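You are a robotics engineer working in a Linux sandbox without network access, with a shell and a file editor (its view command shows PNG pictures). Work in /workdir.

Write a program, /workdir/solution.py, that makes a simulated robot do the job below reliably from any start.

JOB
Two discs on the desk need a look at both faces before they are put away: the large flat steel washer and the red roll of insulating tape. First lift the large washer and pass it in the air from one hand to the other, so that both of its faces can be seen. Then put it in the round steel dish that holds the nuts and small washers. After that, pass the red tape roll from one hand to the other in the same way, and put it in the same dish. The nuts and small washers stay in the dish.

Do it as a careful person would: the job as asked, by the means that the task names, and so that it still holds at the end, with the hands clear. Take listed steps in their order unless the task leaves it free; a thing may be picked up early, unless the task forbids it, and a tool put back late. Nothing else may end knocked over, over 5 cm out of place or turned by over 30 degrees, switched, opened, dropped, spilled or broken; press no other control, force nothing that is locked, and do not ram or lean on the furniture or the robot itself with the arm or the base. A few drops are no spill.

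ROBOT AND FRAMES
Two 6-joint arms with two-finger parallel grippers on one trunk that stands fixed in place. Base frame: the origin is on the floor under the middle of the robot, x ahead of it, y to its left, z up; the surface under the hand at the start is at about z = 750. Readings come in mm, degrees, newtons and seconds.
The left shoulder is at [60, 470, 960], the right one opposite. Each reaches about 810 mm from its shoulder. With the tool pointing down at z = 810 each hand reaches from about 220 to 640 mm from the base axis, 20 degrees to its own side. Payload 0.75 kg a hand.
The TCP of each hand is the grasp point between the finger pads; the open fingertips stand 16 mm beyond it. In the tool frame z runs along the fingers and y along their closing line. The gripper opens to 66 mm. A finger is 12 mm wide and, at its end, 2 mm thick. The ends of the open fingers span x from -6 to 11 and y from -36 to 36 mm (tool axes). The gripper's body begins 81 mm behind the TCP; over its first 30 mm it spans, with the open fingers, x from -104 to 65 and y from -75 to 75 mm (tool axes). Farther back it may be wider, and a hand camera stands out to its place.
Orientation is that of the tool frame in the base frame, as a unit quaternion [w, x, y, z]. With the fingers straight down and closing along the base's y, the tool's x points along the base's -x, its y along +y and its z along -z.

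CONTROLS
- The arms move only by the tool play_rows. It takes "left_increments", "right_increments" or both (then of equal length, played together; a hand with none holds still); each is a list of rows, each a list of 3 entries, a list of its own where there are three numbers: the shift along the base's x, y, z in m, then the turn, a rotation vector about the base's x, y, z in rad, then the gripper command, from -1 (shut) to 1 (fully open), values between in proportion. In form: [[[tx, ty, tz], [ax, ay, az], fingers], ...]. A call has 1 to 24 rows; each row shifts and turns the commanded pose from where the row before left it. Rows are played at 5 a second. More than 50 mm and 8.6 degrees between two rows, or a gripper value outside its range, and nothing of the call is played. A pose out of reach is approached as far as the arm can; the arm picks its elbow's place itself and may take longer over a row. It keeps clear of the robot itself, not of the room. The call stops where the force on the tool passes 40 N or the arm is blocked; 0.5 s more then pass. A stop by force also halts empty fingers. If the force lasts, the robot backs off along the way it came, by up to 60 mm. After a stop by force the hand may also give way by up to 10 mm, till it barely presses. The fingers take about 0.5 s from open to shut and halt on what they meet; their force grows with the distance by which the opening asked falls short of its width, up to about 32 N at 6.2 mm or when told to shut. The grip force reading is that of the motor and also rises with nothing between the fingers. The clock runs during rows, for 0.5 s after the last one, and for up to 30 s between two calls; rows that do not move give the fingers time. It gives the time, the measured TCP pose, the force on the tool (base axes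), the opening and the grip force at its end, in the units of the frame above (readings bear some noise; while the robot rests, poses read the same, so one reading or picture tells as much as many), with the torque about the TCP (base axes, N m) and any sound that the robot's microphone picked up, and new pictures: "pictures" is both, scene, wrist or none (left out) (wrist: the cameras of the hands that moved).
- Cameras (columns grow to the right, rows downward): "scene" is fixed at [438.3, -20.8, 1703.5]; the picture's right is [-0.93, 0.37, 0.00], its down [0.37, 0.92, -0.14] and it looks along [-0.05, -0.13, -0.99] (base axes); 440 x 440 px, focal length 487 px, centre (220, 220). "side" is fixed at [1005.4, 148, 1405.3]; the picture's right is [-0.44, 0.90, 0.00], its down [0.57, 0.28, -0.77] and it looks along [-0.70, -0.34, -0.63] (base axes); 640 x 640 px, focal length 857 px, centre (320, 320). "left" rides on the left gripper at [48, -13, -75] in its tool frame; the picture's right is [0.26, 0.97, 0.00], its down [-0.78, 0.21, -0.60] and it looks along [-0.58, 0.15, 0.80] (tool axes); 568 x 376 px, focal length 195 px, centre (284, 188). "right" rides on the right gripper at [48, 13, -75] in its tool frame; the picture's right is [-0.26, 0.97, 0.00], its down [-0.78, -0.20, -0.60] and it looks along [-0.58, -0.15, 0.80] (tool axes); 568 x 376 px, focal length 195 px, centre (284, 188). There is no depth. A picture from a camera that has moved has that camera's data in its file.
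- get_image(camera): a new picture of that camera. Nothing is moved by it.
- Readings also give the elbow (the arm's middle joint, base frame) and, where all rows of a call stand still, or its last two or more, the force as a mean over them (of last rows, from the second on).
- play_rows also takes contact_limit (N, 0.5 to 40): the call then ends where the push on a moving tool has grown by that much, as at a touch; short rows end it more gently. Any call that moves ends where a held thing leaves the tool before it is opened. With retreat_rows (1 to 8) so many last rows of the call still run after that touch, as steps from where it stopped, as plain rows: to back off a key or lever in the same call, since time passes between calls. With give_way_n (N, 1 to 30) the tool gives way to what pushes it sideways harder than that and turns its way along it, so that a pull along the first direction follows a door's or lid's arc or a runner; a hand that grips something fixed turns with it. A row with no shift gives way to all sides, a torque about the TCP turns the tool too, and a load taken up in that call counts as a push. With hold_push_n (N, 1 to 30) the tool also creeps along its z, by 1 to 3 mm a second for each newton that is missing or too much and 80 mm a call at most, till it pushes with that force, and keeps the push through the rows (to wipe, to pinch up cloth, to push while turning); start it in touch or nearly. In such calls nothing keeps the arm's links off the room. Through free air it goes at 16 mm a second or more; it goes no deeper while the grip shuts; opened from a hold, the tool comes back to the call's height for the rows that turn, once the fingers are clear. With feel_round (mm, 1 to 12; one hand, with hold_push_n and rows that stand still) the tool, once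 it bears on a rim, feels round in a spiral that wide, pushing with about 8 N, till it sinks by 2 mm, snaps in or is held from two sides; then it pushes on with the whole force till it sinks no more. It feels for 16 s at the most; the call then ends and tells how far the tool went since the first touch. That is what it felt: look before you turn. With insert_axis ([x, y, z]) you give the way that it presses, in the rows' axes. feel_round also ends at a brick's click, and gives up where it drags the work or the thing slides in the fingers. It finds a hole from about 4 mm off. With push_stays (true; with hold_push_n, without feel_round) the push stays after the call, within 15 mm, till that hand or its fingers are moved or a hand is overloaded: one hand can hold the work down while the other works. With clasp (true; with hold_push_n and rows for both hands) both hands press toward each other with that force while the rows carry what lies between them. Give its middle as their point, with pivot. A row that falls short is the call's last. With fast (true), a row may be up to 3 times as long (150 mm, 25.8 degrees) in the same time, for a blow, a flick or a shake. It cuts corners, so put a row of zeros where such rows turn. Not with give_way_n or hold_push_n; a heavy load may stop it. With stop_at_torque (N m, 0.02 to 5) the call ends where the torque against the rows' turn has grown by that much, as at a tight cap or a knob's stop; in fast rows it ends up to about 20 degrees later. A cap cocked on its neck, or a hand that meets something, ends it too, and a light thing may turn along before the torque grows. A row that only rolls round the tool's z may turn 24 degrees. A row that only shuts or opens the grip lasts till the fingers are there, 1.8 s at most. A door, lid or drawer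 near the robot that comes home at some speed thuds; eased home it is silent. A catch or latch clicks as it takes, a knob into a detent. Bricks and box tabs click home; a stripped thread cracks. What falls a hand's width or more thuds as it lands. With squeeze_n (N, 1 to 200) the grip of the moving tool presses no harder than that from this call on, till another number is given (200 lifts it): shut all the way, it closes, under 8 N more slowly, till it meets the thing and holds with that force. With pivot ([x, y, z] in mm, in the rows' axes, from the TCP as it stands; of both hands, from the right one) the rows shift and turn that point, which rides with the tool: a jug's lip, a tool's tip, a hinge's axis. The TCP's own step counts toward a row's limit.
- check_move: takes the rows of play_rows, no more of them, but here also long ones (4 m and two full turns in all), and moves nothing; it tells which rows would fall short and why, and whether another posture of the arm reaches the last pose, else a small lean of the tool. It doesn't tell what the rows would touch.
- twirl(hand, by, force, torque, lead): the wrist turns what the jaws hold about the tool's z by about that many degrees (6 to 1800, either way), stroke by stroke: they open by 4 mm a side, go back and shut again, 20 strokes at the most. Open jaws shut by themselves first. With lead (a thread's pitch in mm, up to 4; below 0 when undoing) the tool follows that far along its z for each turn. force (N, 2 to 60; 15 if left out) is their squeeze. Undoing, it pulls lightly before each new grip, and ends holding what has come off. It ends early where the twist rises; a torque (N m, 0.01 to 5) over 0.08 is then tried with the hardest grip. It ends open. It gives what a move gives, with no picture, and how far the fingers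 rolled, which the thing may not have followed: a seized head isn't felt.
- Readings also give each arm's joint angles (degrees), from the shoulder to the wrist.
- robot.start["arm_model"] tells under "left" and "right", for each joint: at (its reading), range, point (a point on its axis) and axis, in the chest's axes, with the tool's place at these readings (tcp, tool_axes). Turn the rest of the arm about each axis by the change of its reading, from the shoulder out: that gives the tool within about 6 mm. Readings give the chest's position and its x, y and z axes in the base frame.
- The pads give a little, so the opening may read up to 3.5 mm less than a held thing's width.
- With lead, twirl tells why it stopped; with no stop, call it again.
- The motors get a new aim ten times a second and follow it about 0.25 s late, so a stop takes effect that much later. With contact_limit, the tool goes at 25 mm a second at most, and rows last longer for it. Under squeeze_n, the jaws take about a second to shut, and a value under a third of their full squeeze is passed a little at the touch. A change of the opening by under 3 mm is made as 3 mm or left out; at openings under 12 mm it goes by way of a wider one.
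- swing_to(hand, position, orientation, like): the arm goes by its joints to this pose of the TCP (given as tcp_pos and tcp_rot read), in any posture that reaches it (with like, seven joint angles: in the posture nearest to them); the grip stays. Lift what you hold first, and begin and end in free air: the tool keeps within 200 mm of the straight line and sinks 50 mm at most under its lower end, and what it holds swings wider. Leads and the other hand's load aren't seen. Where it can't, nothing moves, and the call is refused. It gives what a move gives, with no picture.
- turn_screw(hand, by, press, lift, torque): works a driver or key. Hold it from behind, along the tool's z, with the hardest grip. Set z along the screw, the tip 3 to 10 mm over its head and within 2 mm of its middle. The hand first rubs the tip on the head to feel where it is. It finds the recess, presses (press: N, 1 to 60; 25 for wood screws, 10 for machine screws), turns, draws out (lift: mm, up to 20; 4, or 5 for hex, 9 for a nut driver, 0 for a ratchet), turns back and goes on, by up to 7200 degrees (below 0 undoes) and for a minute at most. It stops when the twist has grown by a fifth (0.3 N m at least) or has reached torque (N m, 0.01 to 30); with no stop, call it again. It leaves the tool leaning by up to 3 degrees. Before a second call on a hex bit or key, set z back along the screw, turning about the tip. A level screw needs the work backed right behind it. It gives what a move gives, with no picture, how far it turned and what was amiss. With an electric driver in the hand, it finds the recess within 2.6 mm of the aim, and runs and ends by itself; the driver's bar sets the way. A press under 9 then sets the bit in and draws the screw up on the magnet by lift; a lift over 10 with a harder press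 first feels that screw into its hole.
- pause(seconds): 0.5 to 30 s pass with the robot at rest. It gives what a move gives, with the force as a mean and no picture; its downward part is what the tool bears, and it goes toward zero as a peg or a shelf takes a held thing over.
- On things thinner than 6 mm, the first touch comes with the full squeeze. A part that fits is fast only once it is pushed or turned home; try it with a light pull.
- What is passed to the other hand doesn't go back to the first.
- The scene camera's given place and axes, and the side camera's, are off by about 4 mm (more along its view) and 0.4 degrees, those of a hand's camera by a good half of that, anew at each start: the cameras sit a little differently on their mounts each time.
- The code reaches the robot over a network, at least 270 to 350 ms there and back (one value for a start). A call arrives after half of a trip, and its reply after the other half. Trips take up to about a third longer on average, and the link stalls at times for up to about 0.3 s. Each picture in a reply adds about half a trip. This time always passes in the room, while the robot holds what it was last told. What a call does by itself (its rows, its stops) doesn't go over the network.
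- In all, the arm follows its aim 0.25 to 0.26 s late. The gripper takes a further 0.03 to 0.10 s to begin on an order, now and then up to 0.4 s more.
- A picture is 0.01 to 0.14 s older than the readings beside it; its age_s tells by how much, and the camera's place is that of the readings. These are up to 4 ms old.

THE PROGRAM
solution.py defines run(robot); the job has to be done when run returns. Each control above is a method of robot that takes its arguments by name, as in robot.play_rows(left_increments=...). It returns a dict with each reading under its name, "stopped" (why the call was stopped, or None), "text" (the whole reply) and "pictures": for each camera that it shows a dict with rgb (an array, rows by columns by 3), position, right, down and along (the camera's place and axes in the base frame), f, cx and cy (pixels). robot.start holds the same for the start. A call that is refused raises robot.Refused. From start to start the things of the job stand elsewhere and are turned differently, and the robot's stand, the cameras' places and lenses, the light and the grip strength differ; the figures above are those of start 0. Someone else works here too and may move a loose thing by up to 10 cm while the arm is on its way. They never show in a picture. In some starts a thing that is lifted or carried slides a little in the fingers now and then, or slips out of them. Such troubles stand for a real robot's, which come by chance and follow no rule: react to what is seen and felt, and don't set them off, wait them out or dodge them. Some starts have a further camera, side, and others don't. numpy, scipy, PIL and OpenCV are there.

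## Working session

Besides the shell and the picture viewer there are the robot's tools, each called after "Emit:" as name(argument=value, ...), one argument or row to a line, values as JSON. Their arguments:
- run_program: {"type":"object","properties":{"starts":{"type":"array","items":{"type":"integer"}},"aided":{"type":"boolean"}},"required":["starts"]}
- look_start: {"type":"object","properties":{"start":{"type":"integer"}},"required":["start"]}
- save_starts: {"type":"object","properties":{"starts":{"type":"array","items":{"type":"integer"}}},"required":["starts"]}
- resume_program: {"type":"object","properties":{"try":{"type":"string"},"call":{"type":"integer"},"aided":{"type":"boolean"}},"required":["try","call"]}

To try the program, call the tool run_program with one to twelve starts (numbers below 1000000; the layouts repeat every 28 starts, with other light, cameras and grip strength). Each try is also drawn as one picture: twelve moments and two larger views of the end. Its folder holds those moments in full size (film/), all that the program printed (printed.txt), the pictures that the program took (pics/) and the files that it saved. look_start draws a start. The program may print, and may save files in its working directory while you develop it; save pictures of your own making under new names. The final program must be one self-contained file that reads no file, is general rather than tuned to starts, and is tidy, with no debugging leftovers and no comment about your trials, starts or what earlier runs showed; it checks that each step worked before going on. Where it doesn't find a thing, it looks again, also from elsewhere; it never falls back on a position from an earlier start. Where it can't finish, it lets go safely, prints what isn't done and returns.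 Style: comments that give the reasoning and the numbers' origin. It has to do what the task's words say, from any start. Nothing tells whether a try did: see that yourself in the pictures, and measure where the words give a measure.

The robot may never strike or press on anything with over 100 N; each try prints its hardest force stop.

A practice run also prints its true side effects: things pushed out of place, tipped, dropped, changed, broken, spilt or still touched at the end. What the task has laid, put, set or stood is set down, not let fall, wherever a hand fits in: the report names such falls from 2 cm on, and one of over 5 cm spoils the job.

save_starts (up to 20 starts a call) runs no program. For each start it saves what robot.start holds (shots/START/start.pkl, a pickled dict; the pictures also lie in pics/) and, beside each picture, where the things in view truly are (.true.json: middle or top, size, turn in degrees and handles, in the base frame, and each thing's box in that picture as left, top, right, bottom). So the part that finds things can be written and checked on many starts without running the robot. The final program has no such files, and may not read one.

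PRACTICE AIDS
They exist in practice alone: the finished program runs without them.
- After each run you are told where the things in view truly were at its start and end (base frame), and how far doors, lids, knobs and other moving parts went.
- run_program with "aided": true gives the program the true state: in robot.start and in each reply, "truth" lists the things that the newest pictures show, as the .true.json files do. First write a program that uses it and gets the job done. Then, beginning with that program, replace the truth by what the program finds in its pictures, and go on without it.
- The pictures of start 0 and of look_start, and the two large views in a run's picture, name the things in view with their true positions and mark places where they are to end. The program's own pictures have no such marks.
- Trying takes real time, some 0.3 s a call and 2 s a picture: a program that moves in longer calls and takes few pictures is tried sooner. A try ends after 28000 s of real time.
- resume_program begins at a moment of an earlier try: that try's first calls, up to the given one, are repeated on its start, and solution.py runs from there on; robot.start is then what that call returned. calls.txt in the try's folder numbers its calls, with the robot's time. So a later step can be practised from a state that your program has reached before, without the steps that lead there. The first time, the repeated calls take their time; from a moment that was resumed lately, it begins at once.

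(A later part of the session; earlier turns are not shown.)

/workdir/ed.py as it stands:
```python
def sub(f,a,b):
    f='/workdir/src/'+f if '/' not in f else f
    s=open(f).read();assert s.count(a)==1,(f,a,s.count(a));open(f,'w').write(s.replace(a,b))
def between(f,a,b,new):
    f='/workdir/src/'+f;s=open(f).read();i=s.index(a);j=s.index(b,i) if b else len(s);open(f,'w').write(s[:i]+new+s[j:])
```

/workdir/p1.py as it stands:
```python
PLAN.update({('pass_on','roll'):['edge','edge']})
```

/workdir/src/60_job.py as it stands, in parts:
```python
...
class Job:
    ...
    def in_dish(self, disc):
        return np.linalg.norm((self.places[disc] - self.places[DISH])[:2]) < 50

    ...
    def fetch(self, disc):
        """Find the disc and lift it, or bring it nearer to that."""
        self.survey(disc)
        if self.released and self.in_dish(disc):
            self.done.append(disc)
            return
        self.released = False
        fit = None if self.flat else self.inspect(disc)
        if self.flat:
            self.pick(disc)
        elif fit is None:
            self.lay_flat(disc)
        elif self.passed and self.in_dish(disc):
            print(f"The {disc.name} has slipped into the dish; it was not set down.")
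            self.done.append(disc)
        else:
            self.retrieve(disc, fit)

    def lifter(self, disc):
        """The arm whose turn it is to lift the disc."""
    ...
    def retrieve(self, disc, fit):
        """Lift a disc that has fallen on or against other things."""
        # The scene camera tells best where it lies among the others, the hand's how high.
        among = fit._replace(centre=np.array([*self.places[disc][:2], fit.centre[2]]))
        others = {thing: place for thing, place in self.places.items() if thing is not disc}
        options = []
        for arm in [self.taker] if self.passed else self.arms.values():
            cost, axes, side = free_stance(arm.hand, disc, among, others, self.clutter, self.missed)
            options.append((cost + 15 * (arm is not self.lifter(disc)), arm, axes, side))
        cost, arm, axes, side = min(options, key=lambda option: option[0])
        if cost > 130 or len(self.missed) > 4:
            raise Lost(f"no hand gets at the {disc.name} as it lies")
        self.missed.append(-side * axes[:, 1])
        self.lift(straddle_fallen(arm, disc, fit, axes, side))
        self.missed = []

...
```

Emit:
run_program(
  starts=[151,152,153,154,156,157,158,159,160,163,165,166],
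)

```text
start 151: the program ran to its end; ended at 333 s after 130 calls; force stops 0; side effects: none; picture: runs/034_start151/film.png
truly, at the start (base frame, mm): large steel washer middle [447.0, 48.0, 752.0], turned 118.0 degrees; steel parts dish middle [632.0, -62.0, 771.0], turned -167.0 degrees; insulating tape middle [488.0, -101.0, 759.0], turned -72.0 degrees; blue press top middle [431.0, -309.0, 850.0], turned to 0.0 degrees (shut 0.0, open 20.0); gel bottle cap middle [431.0, -309.0, 836.0], turned 154.0 degrees; hand gel bottle middle [431.0, -309.0, 794.0], turned 154.0 degrees; washer middle [612.0, -44.0, 765.0], turned -167.0 degrees; nut middle [611.0, -85.0, 768.0], turned -167.0 degrees; washer middle [647.0, -36.0, 765.0], turned -167.0 degrees; nut middle [639.0, -91.0, 768.0], turned -127.0 degrees
truly, at the end (base frame, mm): large steel washer middle [607.0, -67.0, 772.0], turned 150.0 degrees; steel parts dish middle [632.0, -62.0, 771.0], turned -167.0 degrees; insulating tape middle [608.0, -69.0, 784.0], turned 35.0 degrees; parts scale tare button middle [394.0, -660.0, 769.0], slid to -0.0 (shut 0.0, open 2.0); blue press top middle [431.0, -309.0, 850.0], turned to 0.0 degrees (shut 0.0, open 20.0); gel bottle cap middle [431.0, -309.0, 836.0], turned 154.0 degrees; parts scale middle [480.0, -605.0, 759.0], turned -90.0 degrees; hand gel bottle middle [431.0, -309.0, 794.0], turned 154.0 degrees; motor test rig lid middle [561.0, -800.0, 807.0], turned to -0.0 degrees (shut 0.0, open 125.0)
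truly, parts that move: blue press top turns from 0 (shut) to 20 (open) degrees: 0 at the start, 0 to 0 on the way, 0 at the end; parts scale tare button slides from 0 (shut) to 2 (open) mm: -0 at the start, -0 to -0 on the way, -0 at the end; motor test rig lid turns from 0 (shut) to 125 (open) degrees: -0 at the start, -0 to -0 on the way, -0 at the end; front thumb screw turns from 0 (shut) to 720 (open) degrees: 0 at the start, 0 to 0 on the way, 0 at the end
With the large washer: stopped in row 11 (left hand): the held thing left the tool; the commanded pose is now the measured one.
With the large washer: stopped in row 13 (left hand): the held thing left the tool; the commanded pose is now the measured one.
The large washer was passed and lies in the dish.
The red tape roll was passed and lies in the dish.

start 152: the program ran to its end; ended at 151 s after 60 calls; force stops 0; side effects: none; picture: runs/034_start152/film.png
truly, at the start (base frame, mm): large steel washer middle [279.0, 175.0, 752.0], turned 153.0 degrees; steel parts dish middle [520.0, 29.0, 771.0], turned -91.0 degrees; insulating tape middle [332.0, -35.0, 759.0], turned -10.0 degrees; blue press top middle [336.0, -243.0, 850.0], turned to 0.0 degrees (shut 0.0, open 20.0); gel bottle cap middle [336.0, -243.0, 836.0], turned 154.0 degrees; hand gel bottle middle [336.0, -243.0, 794.0], turned 154.0 degrees; washer middle [498.0, 13.0, 765.0], turned -91.0 degrees; washer middle [498.0, 49.0, 765.0], turned -91.0 degrees; nut middle [538.0, 3.0, 768.0], turned -91.0 degrees; nut middle [550.0, 28.0, 768.0], turned -51.0 degrees; nut middle [540.0, 54.0, 768.0], turned -81.0 degrees; small usb plug middle [728.0, -183.0, 753.0], turned -58.0 degrees
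truly, at the end (base frame, mm): large steel washer middle [496.0, 19.0, 769.0], turned -159.0 degrees; steel parts dish middle [520.0, 29.0, 771.0], turned -91.0 degrees; insulating tape middle [500.0, 34.0, 780.0], turned 29.0 degrees; parts scale tare button middle [344.0, -660.0, 769.0], slid to -0.0 (shut 0.0, open 2.0); parts scale middle [430.0, -605.0, 759.0], turned -90.0 degrees; blue press top middle [336.0, -243.0, 850.0], turned to 0.0 degrees (shut 0.0, open 20.0); rechargeable battery middle [537.0, 429.0, 778.0], turned 95.0 degrees; gel bottle cap middle [336.0, -243.0, 836.0], turned 154.0 degrees; battery rack middle [555.0, 465.0, 761.0], turned -90.0 degrees; rechargeable battery middle [573.0, 429.0, 778.0], turned -16.0 degrees; hand gel bottle middle [336.0, -243.0, 794.0], turned 154.0 degrees; test button middle [660.0, 435.0, 786.0], slid to -0.0 (shut 0.0, open 2.0); monitor lead plug middle [652.0, -490.0, 758.0], turned 0.0 degrees; motor test rig middle [504.0, -857.0, 779.0], turned -90.0 degrees; video adapter middle [652.0, -435.0, 759.0], turned 0.0 degrees
truly, parts that move: blue press top turns from 0 (shut) to 20 (open) degrees: 0 at the start, 0 to 0 on the way, 0 at the end; motor test rig lid turns from 0 (shut) to 125 (open) degrees: -0 at the start, -0 to -0 on the way, -0 at the end; test button slides from 0 (shut) to 2 (open) mm: -0 at the start, -0 to -0 on the way, -0 at the end; battery charger lid turns from 0 (shut) to 125 (open) degrees: -0 at the start, -0 to -0 on the way, -0 at the end; parts scale tare button slides from 0 (shut) to 2 (open) mm: -0 at the start, -0 to -0 on the way, -0 at the end
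The large washer was passed and lies in the dish.
The red tape roll was passed and lies in the dish.

start 153: the program ran to its end; ended at 184 s after 72 calls; force stops 0; side effects: none; picture: runs/034_start153/film.png
truly, at the start (base frame, mm): large steel washer middle [447.0, 22.0, 752.0], turned -11.0 degrees; steel parts dish middle [618.0, -70.0, 771.0], turned -73.0 degrees; insulating tape middle [445.0, -267.0, 759.0], turned 76.0 degrees; blue press top middle [481.0, -385.0, 850.0], turned to 0.0 degrees (shut 0.0, open 20.0); gel bottle cap middle [481.0, -385.0, 836.0], turned 154.0 degrees; hand gel bottle middle [481.0, -385.0, 794.0], turned 154.0 degrees; washer middle [591.0, -58.0, 765.0], turned -73.0 degrees; washer middle [602.0, -92.0, 765.0], turned -73.0 degrees; nut middle [630.0, -40.0, 768.0], turned -63.0 degrees; nut middle [647.0, -61.0, 768.0], turned -33.0 degrees; nut middle [643.0, -90.0, 768.0], turned -73.0 degrees
truly, at the end (base frame, mm): large steel washer middle [594.0, -76.0, 769.0], turned -57.0 degrees; steel parts dish middle [618.0, -70.0, 771.0], turned -73.0 degrees; insulating tape middle [594.0, -77.0, 780.0], turned -108.0 degrees; blue press top middle [481.0, -385.0, 850.0], turned to 0.0 degrees (shut 0.0, open 20.0); gel bottle cap middle [481.0, -385.0, 836.0], turned 154.0 degrees; hand gel bottle middle [481.0, -385.0, 794.0], turned 154.0 degrees; parts scale tare button middle [444.0, -710.0, 769.0], slid to -0.0 (shut 0.0, open 2.0); parts scale middle [530.0, -655.0, 759.0], turned -90.0 degrees; rechargeable battery middle [637.0, 451.0, 778.0], turned 21.0 degrees; rechargeable battery middle [637.0, 415.0, 778.0], turned 58.0 degrees; rechargeable battery middle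 [637.0, 379.0, 778.0], turned 95.0 degrees; battery rack middle [655.0, 415.0, 761.0], turned -90.0 degrees; rechargeable battery middle [673.0, 415.0, 778.0], turned -53.0 degrees
truly, parts that move: blue press top turns from 0 (shut) to 20 (open) degrees: 0 at the start, 0 to 0 on the way, 0 at the end; parts scale tare button slides from 0 (shut) to 2 (open) mm: -0 at the start, -0 to -0 on the way, -0 at the end
The large washer was passed and lies in the dish.
The red tape roll was passed and lies in the dish.

start 154: the program ran to its end; ended at 182 s after 75 calls; force stops 0; side effects: none; picture: runs/034_start154/film.png
truly, at the start (base frame, mm): large steel washer middle [481.0, 218.0, 752.0], turned -104.0 degrees; steel parts dish middle [601.0, 58.0, 771.0], turned 98.0 degrees; insulating tape middle [435.0, -80.0, 759.0], turned 1.0 degrees; blue press top middle [503.0, -293.0, 850.0], turned to 0.0 degrees (shut 0.0, open 20.0); gel bottle cap middle [503.0, -293.0, 836.0], turned 154.0 degrees; hand gel bottle middle [503.0, -293.0, 794.0], turned 154.0 degrees; nut middle [571.0, 54.0, 768.0], turned 138.0 degrees; nut middle [585.0, 30.0, 768.0], turned 108.0 degrees; nut middle [579.0, 81.0, 768.0], turned 98.0 degrees; washer middle [626.0, 41.0, 765.0], turned 98.0 degrees; washer middle [620.0, 77.0, 765.0], turned 98.0 degrees
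truly, at the end (base frame, mm): large steel washer middle [574.0, 61.0, 774.0], turned 133.0 degrees; steel parts dish middle [601.0, 58.0, 771.0], turned 98.0 degrees; insulating tape middle [575.0, 61.0, 786.0], turned 11.0 degrees; parts scale tare button middle [394.0, -710.0, 769.0], slid to -0.0 (shut 0.0, open 2.0); parts scale middle [480.0, -655.0, 759.0], turned -90.0 degrees; blue press top middle [503.0, -293.0, 850.0], turned to 0.0 degrees (shut 0.0, open 20.0); gel bottle cap middle [503.0, -293.0, 836.0], turned 154.0 degrees; rechargeable battery middle [587.0, 451.0, 778.0], turned 21.0 degrees; rechargeable battery middle [587.0, 415.0, 778.0], turned 58.0 degrees; hand gel bottle middle [503.0, -293.0, 794.0], turned 154.0 degrees; rechargeable battery middle [587.0, 379.0, 778.0], turned 95.0 degrees; rechargeable battery middle [623.0, 451.0, 778.0], turned -90.0 degrees; battery rack middle [605.0, 415.0, 761.0], turned -90.0 degrees; rechargeable battery middle [623.0, 415.0, 778.0], turned -53.0 degrees; rechargeable battery middle [623.0, 379.0, 778.0], turned -16.0 degrees
truly, parts that move: blue press top turns from 0 (shut) to 20 (open) degrees: 0 at the start, 0 to 0 on the way, 0 at the end; motor test rig lid turns from 0 (shut) to 125 (open) degrees: -0 at the start, -0 to -0 on the way, -0 at the end; parts scale tare button slides from 0 (shut) to 2 (open) mm: -0 at the start, -0 to -0 on the way, -0 at the end
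The large washer was passed and lies in the dish.
The red tape roll was passed and lies in the dish.

start 156: the program ran to its end; ended at 198 s after 77 calls; force stops 0; side effects: none; picture: runs/034_start156/film.png
truly, at the start (base frame, mm): large steel washer middle [372.0, -6.0, 752.0], turned 118.0 degrees; steel parts dish middle [564.0, -29.0, 771.0], turned -4.0 degrees; insulating tape middle [452.0, -168.0, 759.0], turned 89.0 degrees; blue press top middle [381.0, -312.0, 850.0], turned to 0.0 degrees (shut 0.0, open 20.0); gel bottle cap middle [381.0, -312.0, 836.0], turned 154.0 degrees; nut middle [540.0, -7.0, 768.0], turned 6.0 degrees; nut middle [566.0, 1.0, 768.0], turned 36.0 degrees; washer middle [543.0, -50.0, 765.0], turned -4.0 degrees; hand gel bottle middle [381.0, -312.0, 794.0], turned 154.0 degrees; nut middle [591.0, -13.0, 768.0], turned -4.0 degrees; washer middle [578.0, -52.0, 765.0], turned -4.0 degrees
truly, at the end (base frame, mm): large steel washer middle [540.0, -34.0, 772.0], turned -150.0 degrees; steel parts dish middle [564.0, -29.0, 771.0], turned -4.0 degrees; insulating tape middle [539.0, -16.0, 786.0], turned -93.0 degrees; parts scale tare button middle [344.0, -660.0, 769.0], slid to -0.0 (shut 0.0, open 2.0); parts scale middle [430.0, -605.0, 759.0], turned -90.0 degrees; blue press top middle [381.0, -312.0, 850.0], turned to 0.0 degrees (shut 0.0, open 20.0); gel bottle cap middle [381.0, -312.0, 836.0], turned 154.0 degrees; rechargeable battery middle [537.0, 501.0, 778.0], turned 21.0 degrees; hand gel bottle middle [381.0, -312.0, 794.0], turned 154.0 degrees; rechargeable battery middle [537.0, 465.0, 778.0], turned 58.0 degrees; rechargeable battery middle [537.0, 429.0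, 778.0], turned 95.0 degrees; rechargeable battery middle [573.0, 465.0, 778.0], turned -53.0 degrees; battery rack middle [555.0, 465.0, 761.0], turned -90.0 degrees; circuit board middle [555.0, 645.0, 757.0], turned -90.0 degrees; rechargeable battery middle [573.0, 429.0, 778.0], turned -16.0 degrees; motor test rig lid middle [511.0, -800.0, 807.0], turned to -0.0 degrees (shut 0.0, open 125.0)
truly, parts that move: blue press top turns from 0 (shut) to 20 (open) degrees: 0 at the start, 0 to 0 on the way, 0 at the end; parts scale tare button slides from 0 (shut) to 2 (open) mm: -0 at the start, -0 to -0 on the way, -0 at the end; motor test rig lid turns from 0 (shut) to 125 (open) degrees: -0 at the start, -0 to -0 on the way, -0 at the end
With the large washer: stopped in row 5 (left hand): the held thing left the tool; the commanded pose is now the measured one.
The large washer was passed and lies in the dish.
The red tape roll was passed and lies in the dish.

start 157: the program ran to its end; ended at 150 s after 60 calls; force stops 0; side effects: none; picture: runs/034_start157/film.png
truly, at the start (base frame, mm): large steel washer middle [447.0, 129.0, 752.0], turned 13.0 degrees; steel parts dish middle [532.0, -50.0, 771.0], turned -54.0 degrees; insulating tape middle [316.0, -128.0, 759.0], turned 27.0 degrees; blue press top middle [381.0, -296.0, 850.0], turned to 0.0 degrees (shut 0.0, open 20.0); gel bottle cap middle [381.0, -296.0, 836.0], turned 154.0 degrees; hand gel bottle middle [381.0, -296.0, 794.0], turned 154.0 degrees; washer middle [502.0, -47.0, 765.0], turned -54.0 degrees; nut middle [533.0, -18.0, 768.0], turned -44.0 degrees; rechargeable battery middle [537.0, 329.0, 778.0], turned 95.0 degrees; nut middle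 [556.0, -32.0, 768.0], turned -14.0 degrees; washer middle [524.0, -76.0, 765.0], turned -54.0 degrees; rechargeable battery middle [537.0, 365.0, 778.0], turned 58.0 degrees; rechargeable battery middle [573.0, 329.0, 778.0], turned -16.0 degrees; nut middle [562.0, -60.0, 768.0], turned -54.0 degrees; rechargeable battery middle [573.0, 365.0, 778.0], turned -53.0 degrees; rechargeable battery middle [537.0, 401.0, 778.0], turned 21.0 degrees
truly, at the end (base frame, mm): large steel washer middle [511.0, -54.0, 769.0], turned -14.0 degrees; steel parts dish middle [532.0, -50.0, 771.0], turned -54.0 degrees; insulating tape middle [509.0, -37.0, 781.0], turned -20.0 degrees; blue press top middle [381.0, -296.0, 850.0], turned to 0.0 degrees (shut 0.0, open 20.0); gel bottle cap middle [381.0, -296.0, 836.0], turned 154.0 degrees; parts scale middle [430.0, -705.0, 759.0], turned -90.0 degrees; parts scale tare button middle [344.0, -760.0, 769.0], slid to -0.0 (shut 0.0, open 2.0); hand gel bottle middle [381.0, -296.0, 794.0], turned 154.0 degrees; rechargeable battery middle [537.0, 401.0, 778.0], turned 21.0 degrees; rechargeable battery middle [537.0, 365.0, 778.0], turned 58.0 degrees; rechargeable battery middle [573.0, 401.0, 778.0], turned -90.0 degrees; rechargeable battery middle [537.0, 329.0, 778.0], turned 95.0 degrees; rechargeable battery middle [573.0, 365.0, 778.0], turned -53.0 degrees; battery rack middle [555.0, 365.0, 761.0], turned -90.0 degrees; rechargeable battery middle [573.0, 329.0, 778.0], turned -16.0 degrees; video adapter middle [652.0, -536.0, 759.0], turned 0.0 degrees
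truly, parts that move: blue press top turns from 0 (shut) to 20 (open) degrees: 0 at the start, 0 to 0 on the way, 0 at the end; parts scale tare button slides from 0 (shut) to 2 (open) mm: -0 at the start, -0 to -0 on the way, -0 at the end
The large washer was passed and lies in the dish.
The red tape roll was passed and lies in the dish.

start 158: the program ran to its end; ended at 151 s after 60 calls; force stops 0; side effects: none; picture: runs/034_start158/film.png
truly, at the start (base frame, mm): large steel washer middle [413.0, 160.0, 752.0], turned -43.0 degrees; steel parts dish middle [560.0, -33.0, 771.0], turned -65.0 degrees; insulating tape middle [404.0, -142.0, 759.0], turned -63.0 degrees; blue press top middle [381.0, -276.0, 850.0], turned to 0.0 degrees (shut 0.0, open 20.0); gel bottle cap middle [381.0, -276.0, 836.0], turned 154.0 degrees; hand gel bottle middle [381.0, -276.0, 794.0], turned 154.0 degrees; washer middle [547.0, -57.0, 765.0], turned -65.0 degrees; washer middle [532.0, -24.0, 765.0], turned -65.0 degrees; nut middle [587.0, -49.0, 768.0], turned -65.0 degrees; nut middle [567.0, -2.0, 768.0], turned -55.0 degrees; nut middle [587.0, -20.0, 768.0], turned -25.0 degrees; rechargeable battery middle [537.0, 329.0, 778.0], turned 95.0 degrees; rechargeable battery middle [537.0, 365.0, 778.0], turned 58.0 degrees; rechargeable battery middle [573.0, 329.0, 778.0], turned -16.0 degrees
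truly, at the end (base frame, mm): large steel washer middle [537.0, -39.0, 769.0], turned 45.0 degrees; steel parts dish middle [560.0, -33.0, 771.0], turned -65.0 degrees; insulating tape middle [535.0, -25.0, 780.0], turned 60.0 degrees; blue press top middle [381.0, -276.0, 850.0], turned to 0.0 degrees (shut 0.0, open 20.0); parts scale middle [430.0, -705.0, 759.0], turned -90.0 degrees; gel bottle cap middle [381.0, -276.0, 836.0], turned 154.0 degrees; parts scale tare button middle [344.0, -760.0, 769.0], slid to -0.0 (shut 0.0, open 2.0); hand gel bottle middle [381.0, -276.0, 794.0], turned 154.0 degrees; rechargeable battery middle [537.0, 365.0, 778.0], turned 58.0 degrees; rechargeable battery middle [537.0, 329.0, 778.0], turned 95.0 degrees; battery rack middle [555.0, 365.0, 761.0], turned -90.0 degrees; rechargeable battery middle [573.0, 329.0, 778.0], turned -16.0 degrees; video adapter middle [652.0, -536.0, 759.0], turned 0.0 degrees; monitor lead plug middle [652.0, -591.0, 758.0], turned 0.0 degrees
truly, parts that move: blue press top turns from 0 (shut) to 20 (open) degrees: 0 at the start, 0 to 0 on the way, 0 at the end; test button slides from 0 (shut) to 2 (open) mm: -0 at the start, -0 to -0 on the way, -0 at the end; parts scale tare button slides from 0 (shut) to 2 (open) mm: -0 at the start, -0 to -0 on the way, -0 at the end
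The large washer was passed and lies in the dish.
The red tape roll was passed and lies in the dish.

start 159: the program ran to its end; ended at 150 s after 61 calls; force stops 0; side effects: none; picture: runs/034_start159/film.png
truly, at the start (base frame, mm): large steel washer middle [374.0, 103.0, 752.0], turned 128.0 degrees; steel parts dish middle [536.0, 0.0, 771.0], turned -90.0 degrees; insulating tape middle [466.0, -191.0, 759.0], turned 130.0 degrees; blue press top middle [397.0, -293.0, 850.0], turned to 0.0 degrees (shut 0.0, open 20.0); gel bottle cap middle [397.0, -293.0, 836.0], turned 154.0 degrees; hand gel bottle middle [397.0, -293.0, 794.0], turned 154.0 degrees; washer middle [514.0, 20.0, 765.0], turned -90.0 degrees; washer middle [514.0, -16.0, 765.0], turned -90.0 degrees; nut middle [556.0, 25.0, 768.0], turned -80.0 degrees; nut middle [566.0, 0.0, 768.0], turned -50.0 degrees; nut middle [554.0, -26.0, 768.0], turned -90.0 degrees
truly, at the end (base frame, mm): large steel washer middle [510.0, -10.0, 769.0], turned -134.0 degrees; steel parts dish middle [536.0, 0.0, 771.0], turned -90.0 degrees; insulating tape middle [512.0, 9.0, 780.0], turned -134.0 degrees; blue press top middle [397.0, -293.0, 850.0], turned to 0.0 degrees (shut 0.0, open 20.0); gel bottle cap middle [397.0, -293.0, 836.0], turned 154.0 degrees; parts scale tare button middle [444.0, -710.0, 769.0], slid to -0.0 (shut 0.0, open 2.0); hand gel bottle middle [397.0, -293.0, 794.0], turned 154.0 degrees; parts scale middle [530.0, -655.0, 759.0], turned -90.0 degrees
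truly, parts that move: blue press top turns from 0 (shut) to 20 (open) degrees: 0 at the start, 0 to 0 on the way, 0 at the end; parts scale tare button slides from 0 (shut) to 2 (open) mm: -0 at the start, -0 to -0 on the way, -0 at the end
The large washer was passed and lies in the dish.
The red tape roll was passed and lies in the dish.

start 160: the program ran to its end; ended at 203 s after 77 calls; force stops 0; side effects: none; picture: runs/034_start160/film.png
truly, at the start (base frame, mm): large steel washer middle [322.0, 129.0, 752.0], turned 22.0 degrees; steel parts dish middle [520.0, 75.0, 771.0], turned -90.0 degrees; insulating tape middle [482.0, -119.0, 759.0], turned -148.0 degrees; blue press top middle [381.0, -217.0, 850.0], turned to 0.0 degrees (shut 0.0, open 20.0); gel bottle cap middle [381.0, -217.0, 836.0], turned 154.0 degrees; washer middle [498.0, 95.0, 765.0], turned -90.0 degrees; washer middle [498.0, 59.0, 765.0], turned -90.0 degrees; nut middle [540.0, 100.0, 768.0], turned -80.0 degrees; nut middle [538.0, 49.0, 768.0], turned -90.0 degrees; nut middle [550.0, 75.0, 768.0], turned -50.0 degrees; hand gel bottle middle [381.0, -217.0, 794.0], turned 154.0 degrees; rechargeable battery middle [537.0, 329.0, 778.0], turned 95.0 degrees; rechargeable battery middle [537.0, 365.0, 778.0], turned 58.0 degrees; rechargeable battery middle [573.0, 329.0, 778.0], turned -16.0 degrees; battery rack middle [555.0, 365.0, 761.0], turned -90.0 degrees; rechargeable battery middle [573.0, 365.0, 778.0], turned -53.0 degrees
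truly, at the end (base frame, mm): large steel washer middle [500.0, 68.0, 769.0], turned 125.0 degrees; steel parts dish middle [520.0, 75.0, 771.0], turned -90.0 degrees; insulating tape middle [504.0, 74.0, 780.0], turned 155.0 degrees; parts scale middle [430.0, -705.0, 759.0], turned -90.0 degrees; parts scale tare button middle [344.0, -760.0, 769.0], slid to -0.0 (shut 0.0, open 2.0); circuit board middle [555.0, 545.0, 757.0], turned -90.0 degrees; rechargeable battery middle [537.0, 401.0, 778.0], turned 21.0 degrees; blue press top middle [381.0, -217.0, 850.0], turned to 0.0 degrees (shut 0.0, open 20.0); rechargeable battery middle [537.0, 365.0, 778.0], turned 58.0 degrees; gel bottle cap middle [381.0, -217.0, 836.0], turned 154.0 degrees; rechargeable battery middle [573.0, 401.0, 778.0], turned -90.0 degrees; rechargeable battery middle [537.0, 329.0, 778.0], turned 95.0 degrees; rechargeable battery middle [573.0, 365.0, 778.0], turned -53.0 degrees; battery rack middle [555.0, 365.0, 761.0], turned -90.0 degrees; soldering iron middle [580.0, 713.0, 795.0], turned -155.0 degrees; hand gel bottle middle [381.0, -217.0, 794.0], turned 154.0 degrees
truly, parts that move: blue press top turns from 0 (shut) to 20 (open) degrees: 0 at the start, 0 to 0 on the way, 0 at the end; parts scale tare button slides from 0 (shut) to 2 (open) mm: -0 at the start, -0 to -0 on the way, -0 at the end; test button slides from 0 (shut) to 2 (open) mm: -0 at the start, -0 to -0 on the way, -0 at the end; battery tester lid turns from 0 (shut) to 125 (open) degrees: -0 at the start, -0 to -0 on the way, -0 at the end
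With the large washer: stopped in row 15 (left hand): the held thing left the tool; the commanded pose is now the measured one.
The large washer was passed and lies in the dish.
The red tape roll was passed and lies in the dish.

start 163: the program ran to its end; ended at 211 s after 78 calls; force stops 0; side effects: large steel washer was let fall 4 cm into its place; picture: runs/034_start163/film.png
truly, at the start (base frame, mm): large steel washer middle [318.0, 100.0, 752.0], turned 37.0 degrees; steel parts dish middle [512.0, -20.0, 771.0], turned -63.0 degrees; insulating tape middle [269.0, -174.0, 759.0], turned 10.0 degrees; blue press top middle [272.0, -343.0, 850.0], turned to 0.0 degrees (shut 0.0, open 20.0); gel bottle cap middle [272.0, -343.0, 836.0], turned 154.0 degrees; hand gel bottle middle [272.0, -343.0, 794.0], turned 154.0 degrees; washer middle [483.0, -12.0, 765.0], turned -63.0 degrees; nut middle [519.0, 11.0, 768.0], turned -53.0 degrees; washer middle [500.0, -44.0, 765.0], turned -63.0 degrees; nut middle [539.0, -6.0, 768.0], turned -23.0 degrees; nut middle [540.0, -35.0, 768.0], turned -63.0 degrees; rechargeable battery middle [573.0, 329.0, 778.0], turned -16.0 degrees; battery rack middle [555.0, 365.0, 761.0], turned -90.0 degrees
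truly, at the end (base frame, mm): large steel washer middle [492.0, -20.0, 771.0], turned -54.0 degrees; steel parts dish middle [512.0, -20.0, 771.0], turned -63.0 degrees; insulating tape middle [489.0, -10.0, 782.0], turned 1.0 degrees; blue press top middle [272.0, -343.0, 850.0], turned to 0.0 degrees (shut 0.0, open 20.0); gel bottle cap middle [272.0, -343.0, 836.0], turned 154.0 degrees; hand gel bottle middle [272.0, -343.0, 794.0], turned 154.0 degrees; parts scale middle [430.0, -705.0, 759.0], turned -90.0 degrees; parts scale tare button middle [344.0, -760.0, 769.0], slid to -0.0 (shut 0.0, open 2.0); battery rack middle [555.0, 365.0, 761.0], turned -90.0 degrees; video adapter middle [652.0, -535.0, 759.0], turned 0.0 degrees; monitor lead plug middle [652.0, -590.0, 758.0], turned 0.0 degrees
truly, parts that move: blue press top turns from 0 (shut) to 20 (open) degrees: 0 at the start, 0 to 0 on the way, 0 at the end; parts scale tare button slides from 0 (shut) to 2 (open) mm: -0 at the start, -0 to -0 on the way, -0 at the end; battery charger lid turns from 0 (shut) to 125 (open) degrees: -0 at the start, -0 to -0 on the way, -0 at the end
With the large washer: stopped in row 5 (left hand): the held thing left the tool; the commanded pose is now the measured one.
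With the large washer: stopped in row 8 (right hand): the held thing left the tool; the commanded pose is now the measured one.
The large washer has slipped into the dish; it was not set down.
The large washer was passed and lies in the dish.
The red tape roll was passed and lies in the dish.

start 165: the program ran to its end; ended at 183 s after 73 calls; force stops 0; side effects: none; picture: runs/034_start165/film.png
truly, at the start (base frame, mm): large steel washer middle [408.0, 175.0, 752.0], turned -85.0 degrees; steel parts dish middle [586.0, 58.0, 771.0], turned -36.0 degrees; insulating tape middle [392.0, -42.0, 759.0], turned 69.0 degrees; blue press top middle [381.0, -213.0, 850.0], turned to 0.0 degrees (shut 0.0, open 20.0); gel bottle cap middle [381.0, -213.0, 836.0], turned 154.0 degrees; hand gel bottle middle [381.0, -213.0, 794.0], turned 154.0 degrees; washer middle [557.0, 52.0, 765.0], turned -36.0 degrees; washer middle [586.0, 31.0, 765.0], turned -36.0 degrees; rechargeable battery middle [537.0, 379.0, 778.0], turned 95.0 degrees; nut middle [577.0, 89.0, 768.0], turned -26.0 degrees
truly, at the end (base frame, mm): large steel washer middle [566.0, 59.0, 771.0], turned 113.0 degrees; steel parts dish middle [586.0, 58.0, 771.0], turned -36.0 degrees; insulating tape middle [558.0, 65.0, 783.0], turned -50.0 degrees; parts scale middle [430.0, -655.0, 759.0], turned -90.0 degrees; parts scale tare button middle [344.0, -710.0, 769.0], slid to -0.0 (shut 0.0, open 2.0); rechargeable battery middle [537.0, 451.0, 778.0], turned 21.0 degrees; rechargeable battery middle [537.0, 415.0, 778.0], turned 58.0 degrees; circuit board middle [555.0, 595.0, 757.0], turned -90.0 degrees; rechargeable battery middle [573.0, 451.0, 778.0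], turned -90.0 degrees; rechargeable battery middle [537.0, 379.0, 778.0], turned 95.0 degrees; rechargeable battery middle [573.0, 415.0, 778.0], turned -53.0 degrees; battery rack middle [555.0, 415.0, 761.0], turned -90.0 degrees; blue press top middle [381.0, -213.0, 850.0], turned to 0.0 degrees (shut 0.0, open 20.0); gel bottle cap middle [381.0, -213.0, 836.0], turned 154.0 degrees; rechargeable battery middle [573.0, 379.0, 778.0], turned -16.0 degrees; hand gel bottle middle [381.0, -213.0, 794.0], turned 154.0 degrees
truly, parts that move: blue press top turns from 0 (shut) to 20 (open) degrees: 0 at the start, 0 to 0 on the way, 0 at the end; parts scale tare button slides from 0 (shut) to 2 (open) mm: -0 at the start, -0 to -0 on the way, -0 at the end
The large washer was passed and lies in the dish.
The red tape roll was passed and lies in the dish.

start 166: the program ran to its end; ended at 148 s after 60 calls; force stops 0; side effects: none; picture: runs/034_start166/film.png
truly, at the start (base frame, mm): large steel washer middle [267.0, 82.0, 752.0], turned -136.0 degrees; steel parts dish middle [527.0, 26.0, 771.0], turned -125.0 degrees; insulating tape middle [359.0, -142.0, 759.0], turned 89.0 degrees; blue press top middle [331.0, -226.0, 850.0], turned to 0.0 degrees (shut 0.0, open 20.0); gel bottle cap middle [331.0, -226.0, 836.0], turned 154.0 degrees; hand gel bottle middle [331.0, -226.0, 794.0], turned 154.0 degrees; nut middle [527.0, -6.0, 768.0], turned -125.0 degrees; washer middle [500.0, 25.0, 765.0], turned -125.0 degrees; nut middle [552.0, 9.0, 768.0], turned -85.0 degrees; washer middle [520.0, 55.0, 765.0], turned -125.0 degrees; nut middle [558.0, 35.0, 768.0], turned -115.0 degrees; small usb plug middle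 [678.0, -233.0, 753.0], turned -58.0 degrees
truly, at the end (base frame, mm): large steel washer middle [508.0, 17.0, 771.0], turned 114.0 degrees; steel parts dish middle [527.0, 26.0, 771.0], turned -125.0 degrees; insulating tape middle [505.0, 31.0, 782.0], turned -149.0 degrees; parts scale middle [380.0, -655.0, 759.0], turned -90.0 degrees; parts scale tare button middle [294.0, -710.0, 769.0], slid to -0.0 (shut 0.0, open 2.0); rechargeable battery middle [487.0, 451.0, 778.0], turned 21.0 degrees; rechargeable battery middle [487.0, 415.0, 778.0], turned 58.0 degrees; rechargeable battery middle [523.0, 451.0, 778.0], turned -90.0 degrees; rechargeable battery middle [487.0, 379.0, 778.0], turned 95.0 degrees; rechargeable battery middle [523.0, 415.0, 778.0], turned -53.0 degrees; battery rack middle [505.0, 415.0, 761.0], turned -90.0 degrees; blue press top middle [331.0, -226.0, 850.0], turned to 0.0 degrees (shut 0.0, open 20.0); rechargeable battery middle [523.0, 379.0, 778.0], turned -16.0 degrees; gel bottle cap middle [331.0, -226.0, 836.0], turned 154.0 degrees; monitor lead plug middle [602.0, -540.0, 758.0], turned 0.0 degrees; video adapter middle [602.0, -485.0, 759.0], turned 0.0 degrees
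truly, parts that move: blue press top turns from 0 (shut) to 20 (open) degrees: 0 at the start, 0 to 0 on the way, 0 at the end; motor test rig lid turns from 0 (shut) to 125 (open) degrees: -0 at the start, -0 to -0 on the way, -0 at the end; test button slides from 0 (shut) to 2 (open) mm: -0 at the start, -0 to -0 on the way, -0 at the end; battery tester lid turns from 0 (shut) to 125 (open) degrees: -0 at the start, -0 to -0 on the way, -0 at the end; battery charger lid turns from 0 (shut) to 125 (open) degrees: -0 at the start, -0 to -0 on the way, -0 at the end; parts scale tare button slides from 0 (shut) to 2 (open) mm: -0 at the start, -0 to -0 on the way, -0 at the end
The large washer was passed and lies in the dish.
The red tape roll was passed and lies in the dish.
```

View /workdir/runs/034_start151/film.png

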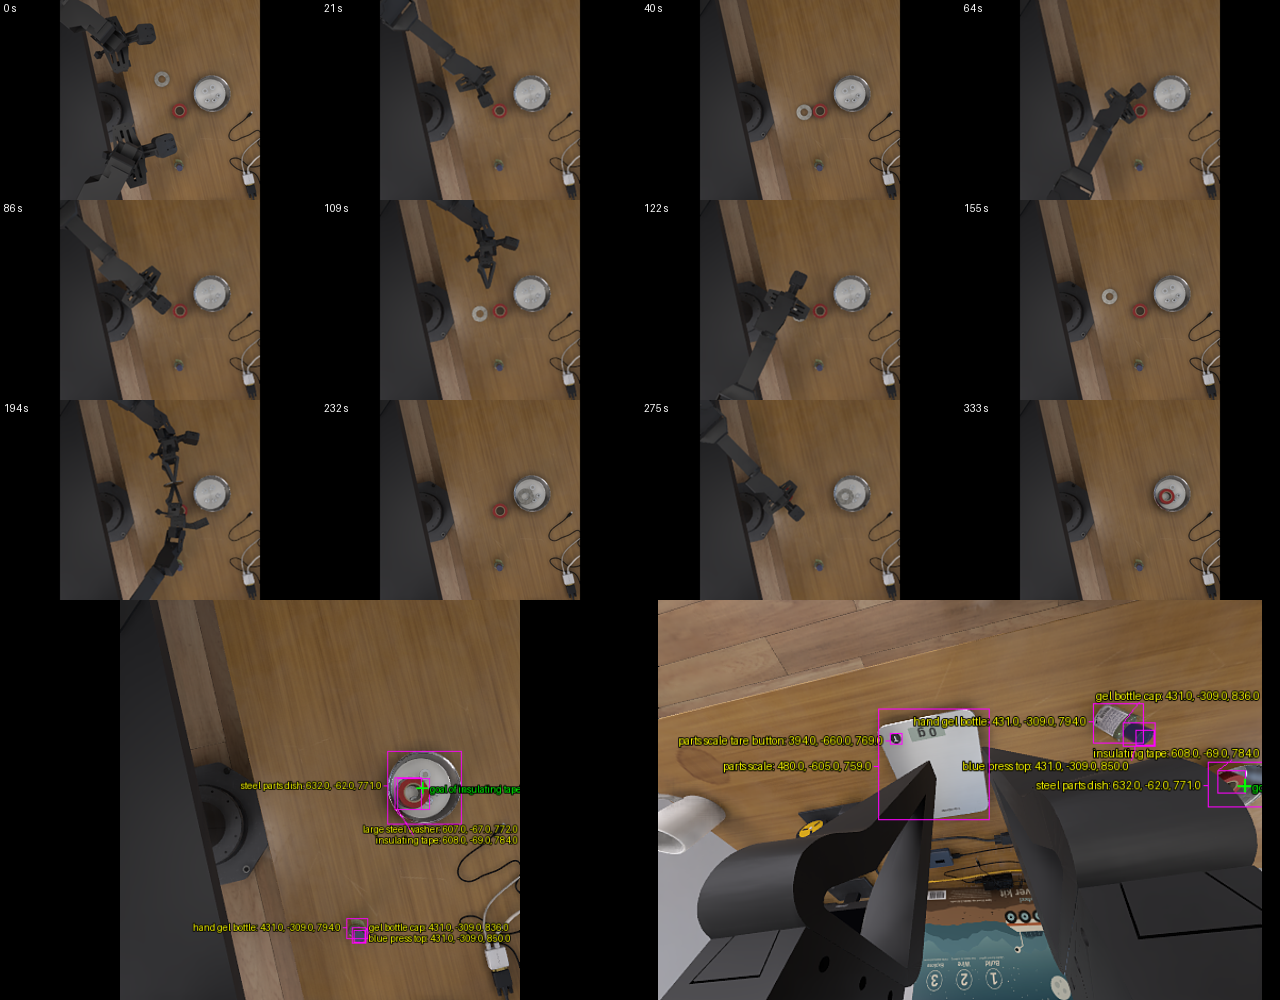

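```bash
cd /workdir && grep -l "left the tool" runs/*/printed.txt | tr '\n' ' '; echo; for d in $(grep -l "left the tool" runs/02[5-8]*/printed.txt | xargs -n1 dirname); do echo $d; grep -B2 -A9 "left the tool" $d/dbg.txt | grep "^  tr\|^  mo\|fallen\|TROUB" | grep -B1 "TROUB\|fallen" | grep -v "^--" | cut -c1-140; done; cat runs/034_start163/calls.txt | sed -n 8,50p | tr '\n' ';'
```

```text
runs/008_start0/printed.txt runs/015_start109/printed.txt runs/018_start118/printed.txt runs/018_start119/printed.txt runs/018_start123/printed.txt runs/019_start0/printed.txt runs/019_start113/printed.txt runs/023_start126/printed.txt runs/023_start127/printed.txt runs/023_start131/printed.txt runs/027_start164/printed.txt runs/027_start170/printed.txt runs/028_start135/printed.txt runs/028_start146/printed.txt runs/030_start135/printed.txt runs/034_start151/printed.txt runs/034_start156/printed.txt runs/034_start160/printed.txt runs/034_start163/printed.txt 
runs/027_start164
  tr r t88 [482.1  14.  985.2] err [-83.9 -21.5 -66.2] [-25.5 -25.4  93. ] F [3 3 3] w 0.0 q [ 54  46  45  -1  84 -41] tilt 5
!! TROUBLE stopped in row 1 (right hand): the held thing left the tool; the commanded pose is now the measured one | 
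  mo r t126 [445.7 -55.3 911. ] err [ -5.6  -5.1 -37.9] [ 0.2 -0.  -0.1] F [10 10  4] w 0.0 q [48 48 50 -4 82 49] tilt 4
!! TROUBLE stopped in row 4 (right hand): the held thing left the tool; the commanded pose is now the measured one | 
runs/027_start170
  tr r t91 [452.2  14.1 983.5] err [  19.5 -154.9  -39.5] [-14.7  -5.2   6. ] F [4 2 2] w 0.0 q [35 27 75 12 66 24] tilt 16
!! TROUBLE stopped in row 6 (right hand): the held thing left the tool; the commanded pose is now the measured one | 
runs/028_start135
  tr l t27 [402.7  66.  983.1] err [ 1.1 -2.4 -3.6] [0.9 0.1 0.9] F [ 6 -6  4] w 0.0 q [42 22 80 25 60 34] tilt 29
!! TROUBLE stopped in row 12 (left hand): the held thing left the tool; the commanded pose is now the measured one | 
runs/028_start146
!! TROUBLE stopped in row 8 (right hand): the held thing left the tool; the commanded pose is now the measured one | 
8 19.8 s play_rows;9 21.4 s play_rows;10 23.3 s play_rows;11 25.8 s play_rows;12 28.3 s play_rows;13 30.6 s play_rows;14 34.6 s play_rows;15 35.0 s get_image;16 41.1 s play_rows;17 43.2 s play_rows;18 47.4 s play_rows;19 51.5 s play_rows;20 53.6 s play_rows;21 55.5 s play_rows;22 57.3 s play_rows;23 59.3 s play_rows;24 61.3 s play_rows;25 63.0 s play_rows;26 65.0 s play_rows;27 68.5 s play_rows;28 72.6 s play_rows;29 77.5 s play_rows;30 79.5 s play_rows;31 81.4 s play_rows;32 83.5 s play_rows;33 85.4 s play_rows;34 87.1 s play_rows;35 89.6 s play_rows;36 94.1 s play_rows;37 94.4 s get_image;38 98.8 s play_rows;39 101.6 s play_rows;40 103.7 s play_rows;41 106.7 s play_rows;42 108.5 s play_rows;43 110.8 s play_rows;44 112.3 s play_rows;45 116.4 s play_rows;46 116.7 s get_image;47 123.5 s play_rows;48 125.6 s play_rows;49 137.0 s play_rows;50 137.3 s get_image;
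```

```bash
cd /workdir && cp -r src src_v4 && python3 - <<'P'
from ed import *
sub('src/60_job.py','''        elif self.passed and self.in_dish(disc):
            print(f"The {disc.name} has slipped into the dish; it was not set down.")
            self.done.append(disc)
        else:
            self.retrieve(disc, fit)
''','''        else:
            self.retrieve(disc, fit)
''')
sub('src/60_job.py','''        """Lift a disc that has fallen on or against other things."""
''','''        """Lift a disc that has fallen on or against other things, or into the dish."""
''')
sub('src/60_job.py','''        if cost > 130 or len(self.missed) > 4:
''','''        # In the dish it is at least where it belongs, so it isn't worth a tight squeeze.
        if self.passed and self.in_dish(disc) and (cost > 100 or len(self.missed) > 1):
            print(f"The {disc.name} has slipped into the dish; it was not set down.")
            self.done.append(disc)
            return
        if cost > 130 or len(self.missed) > 4:
''')
P
echo "PLAN.update({('stow','roll'):['dish'],('stow','sher'):['dish']})" > p1.py; bash mk.sh drop.py p1.py
```

```text
(no output)
```

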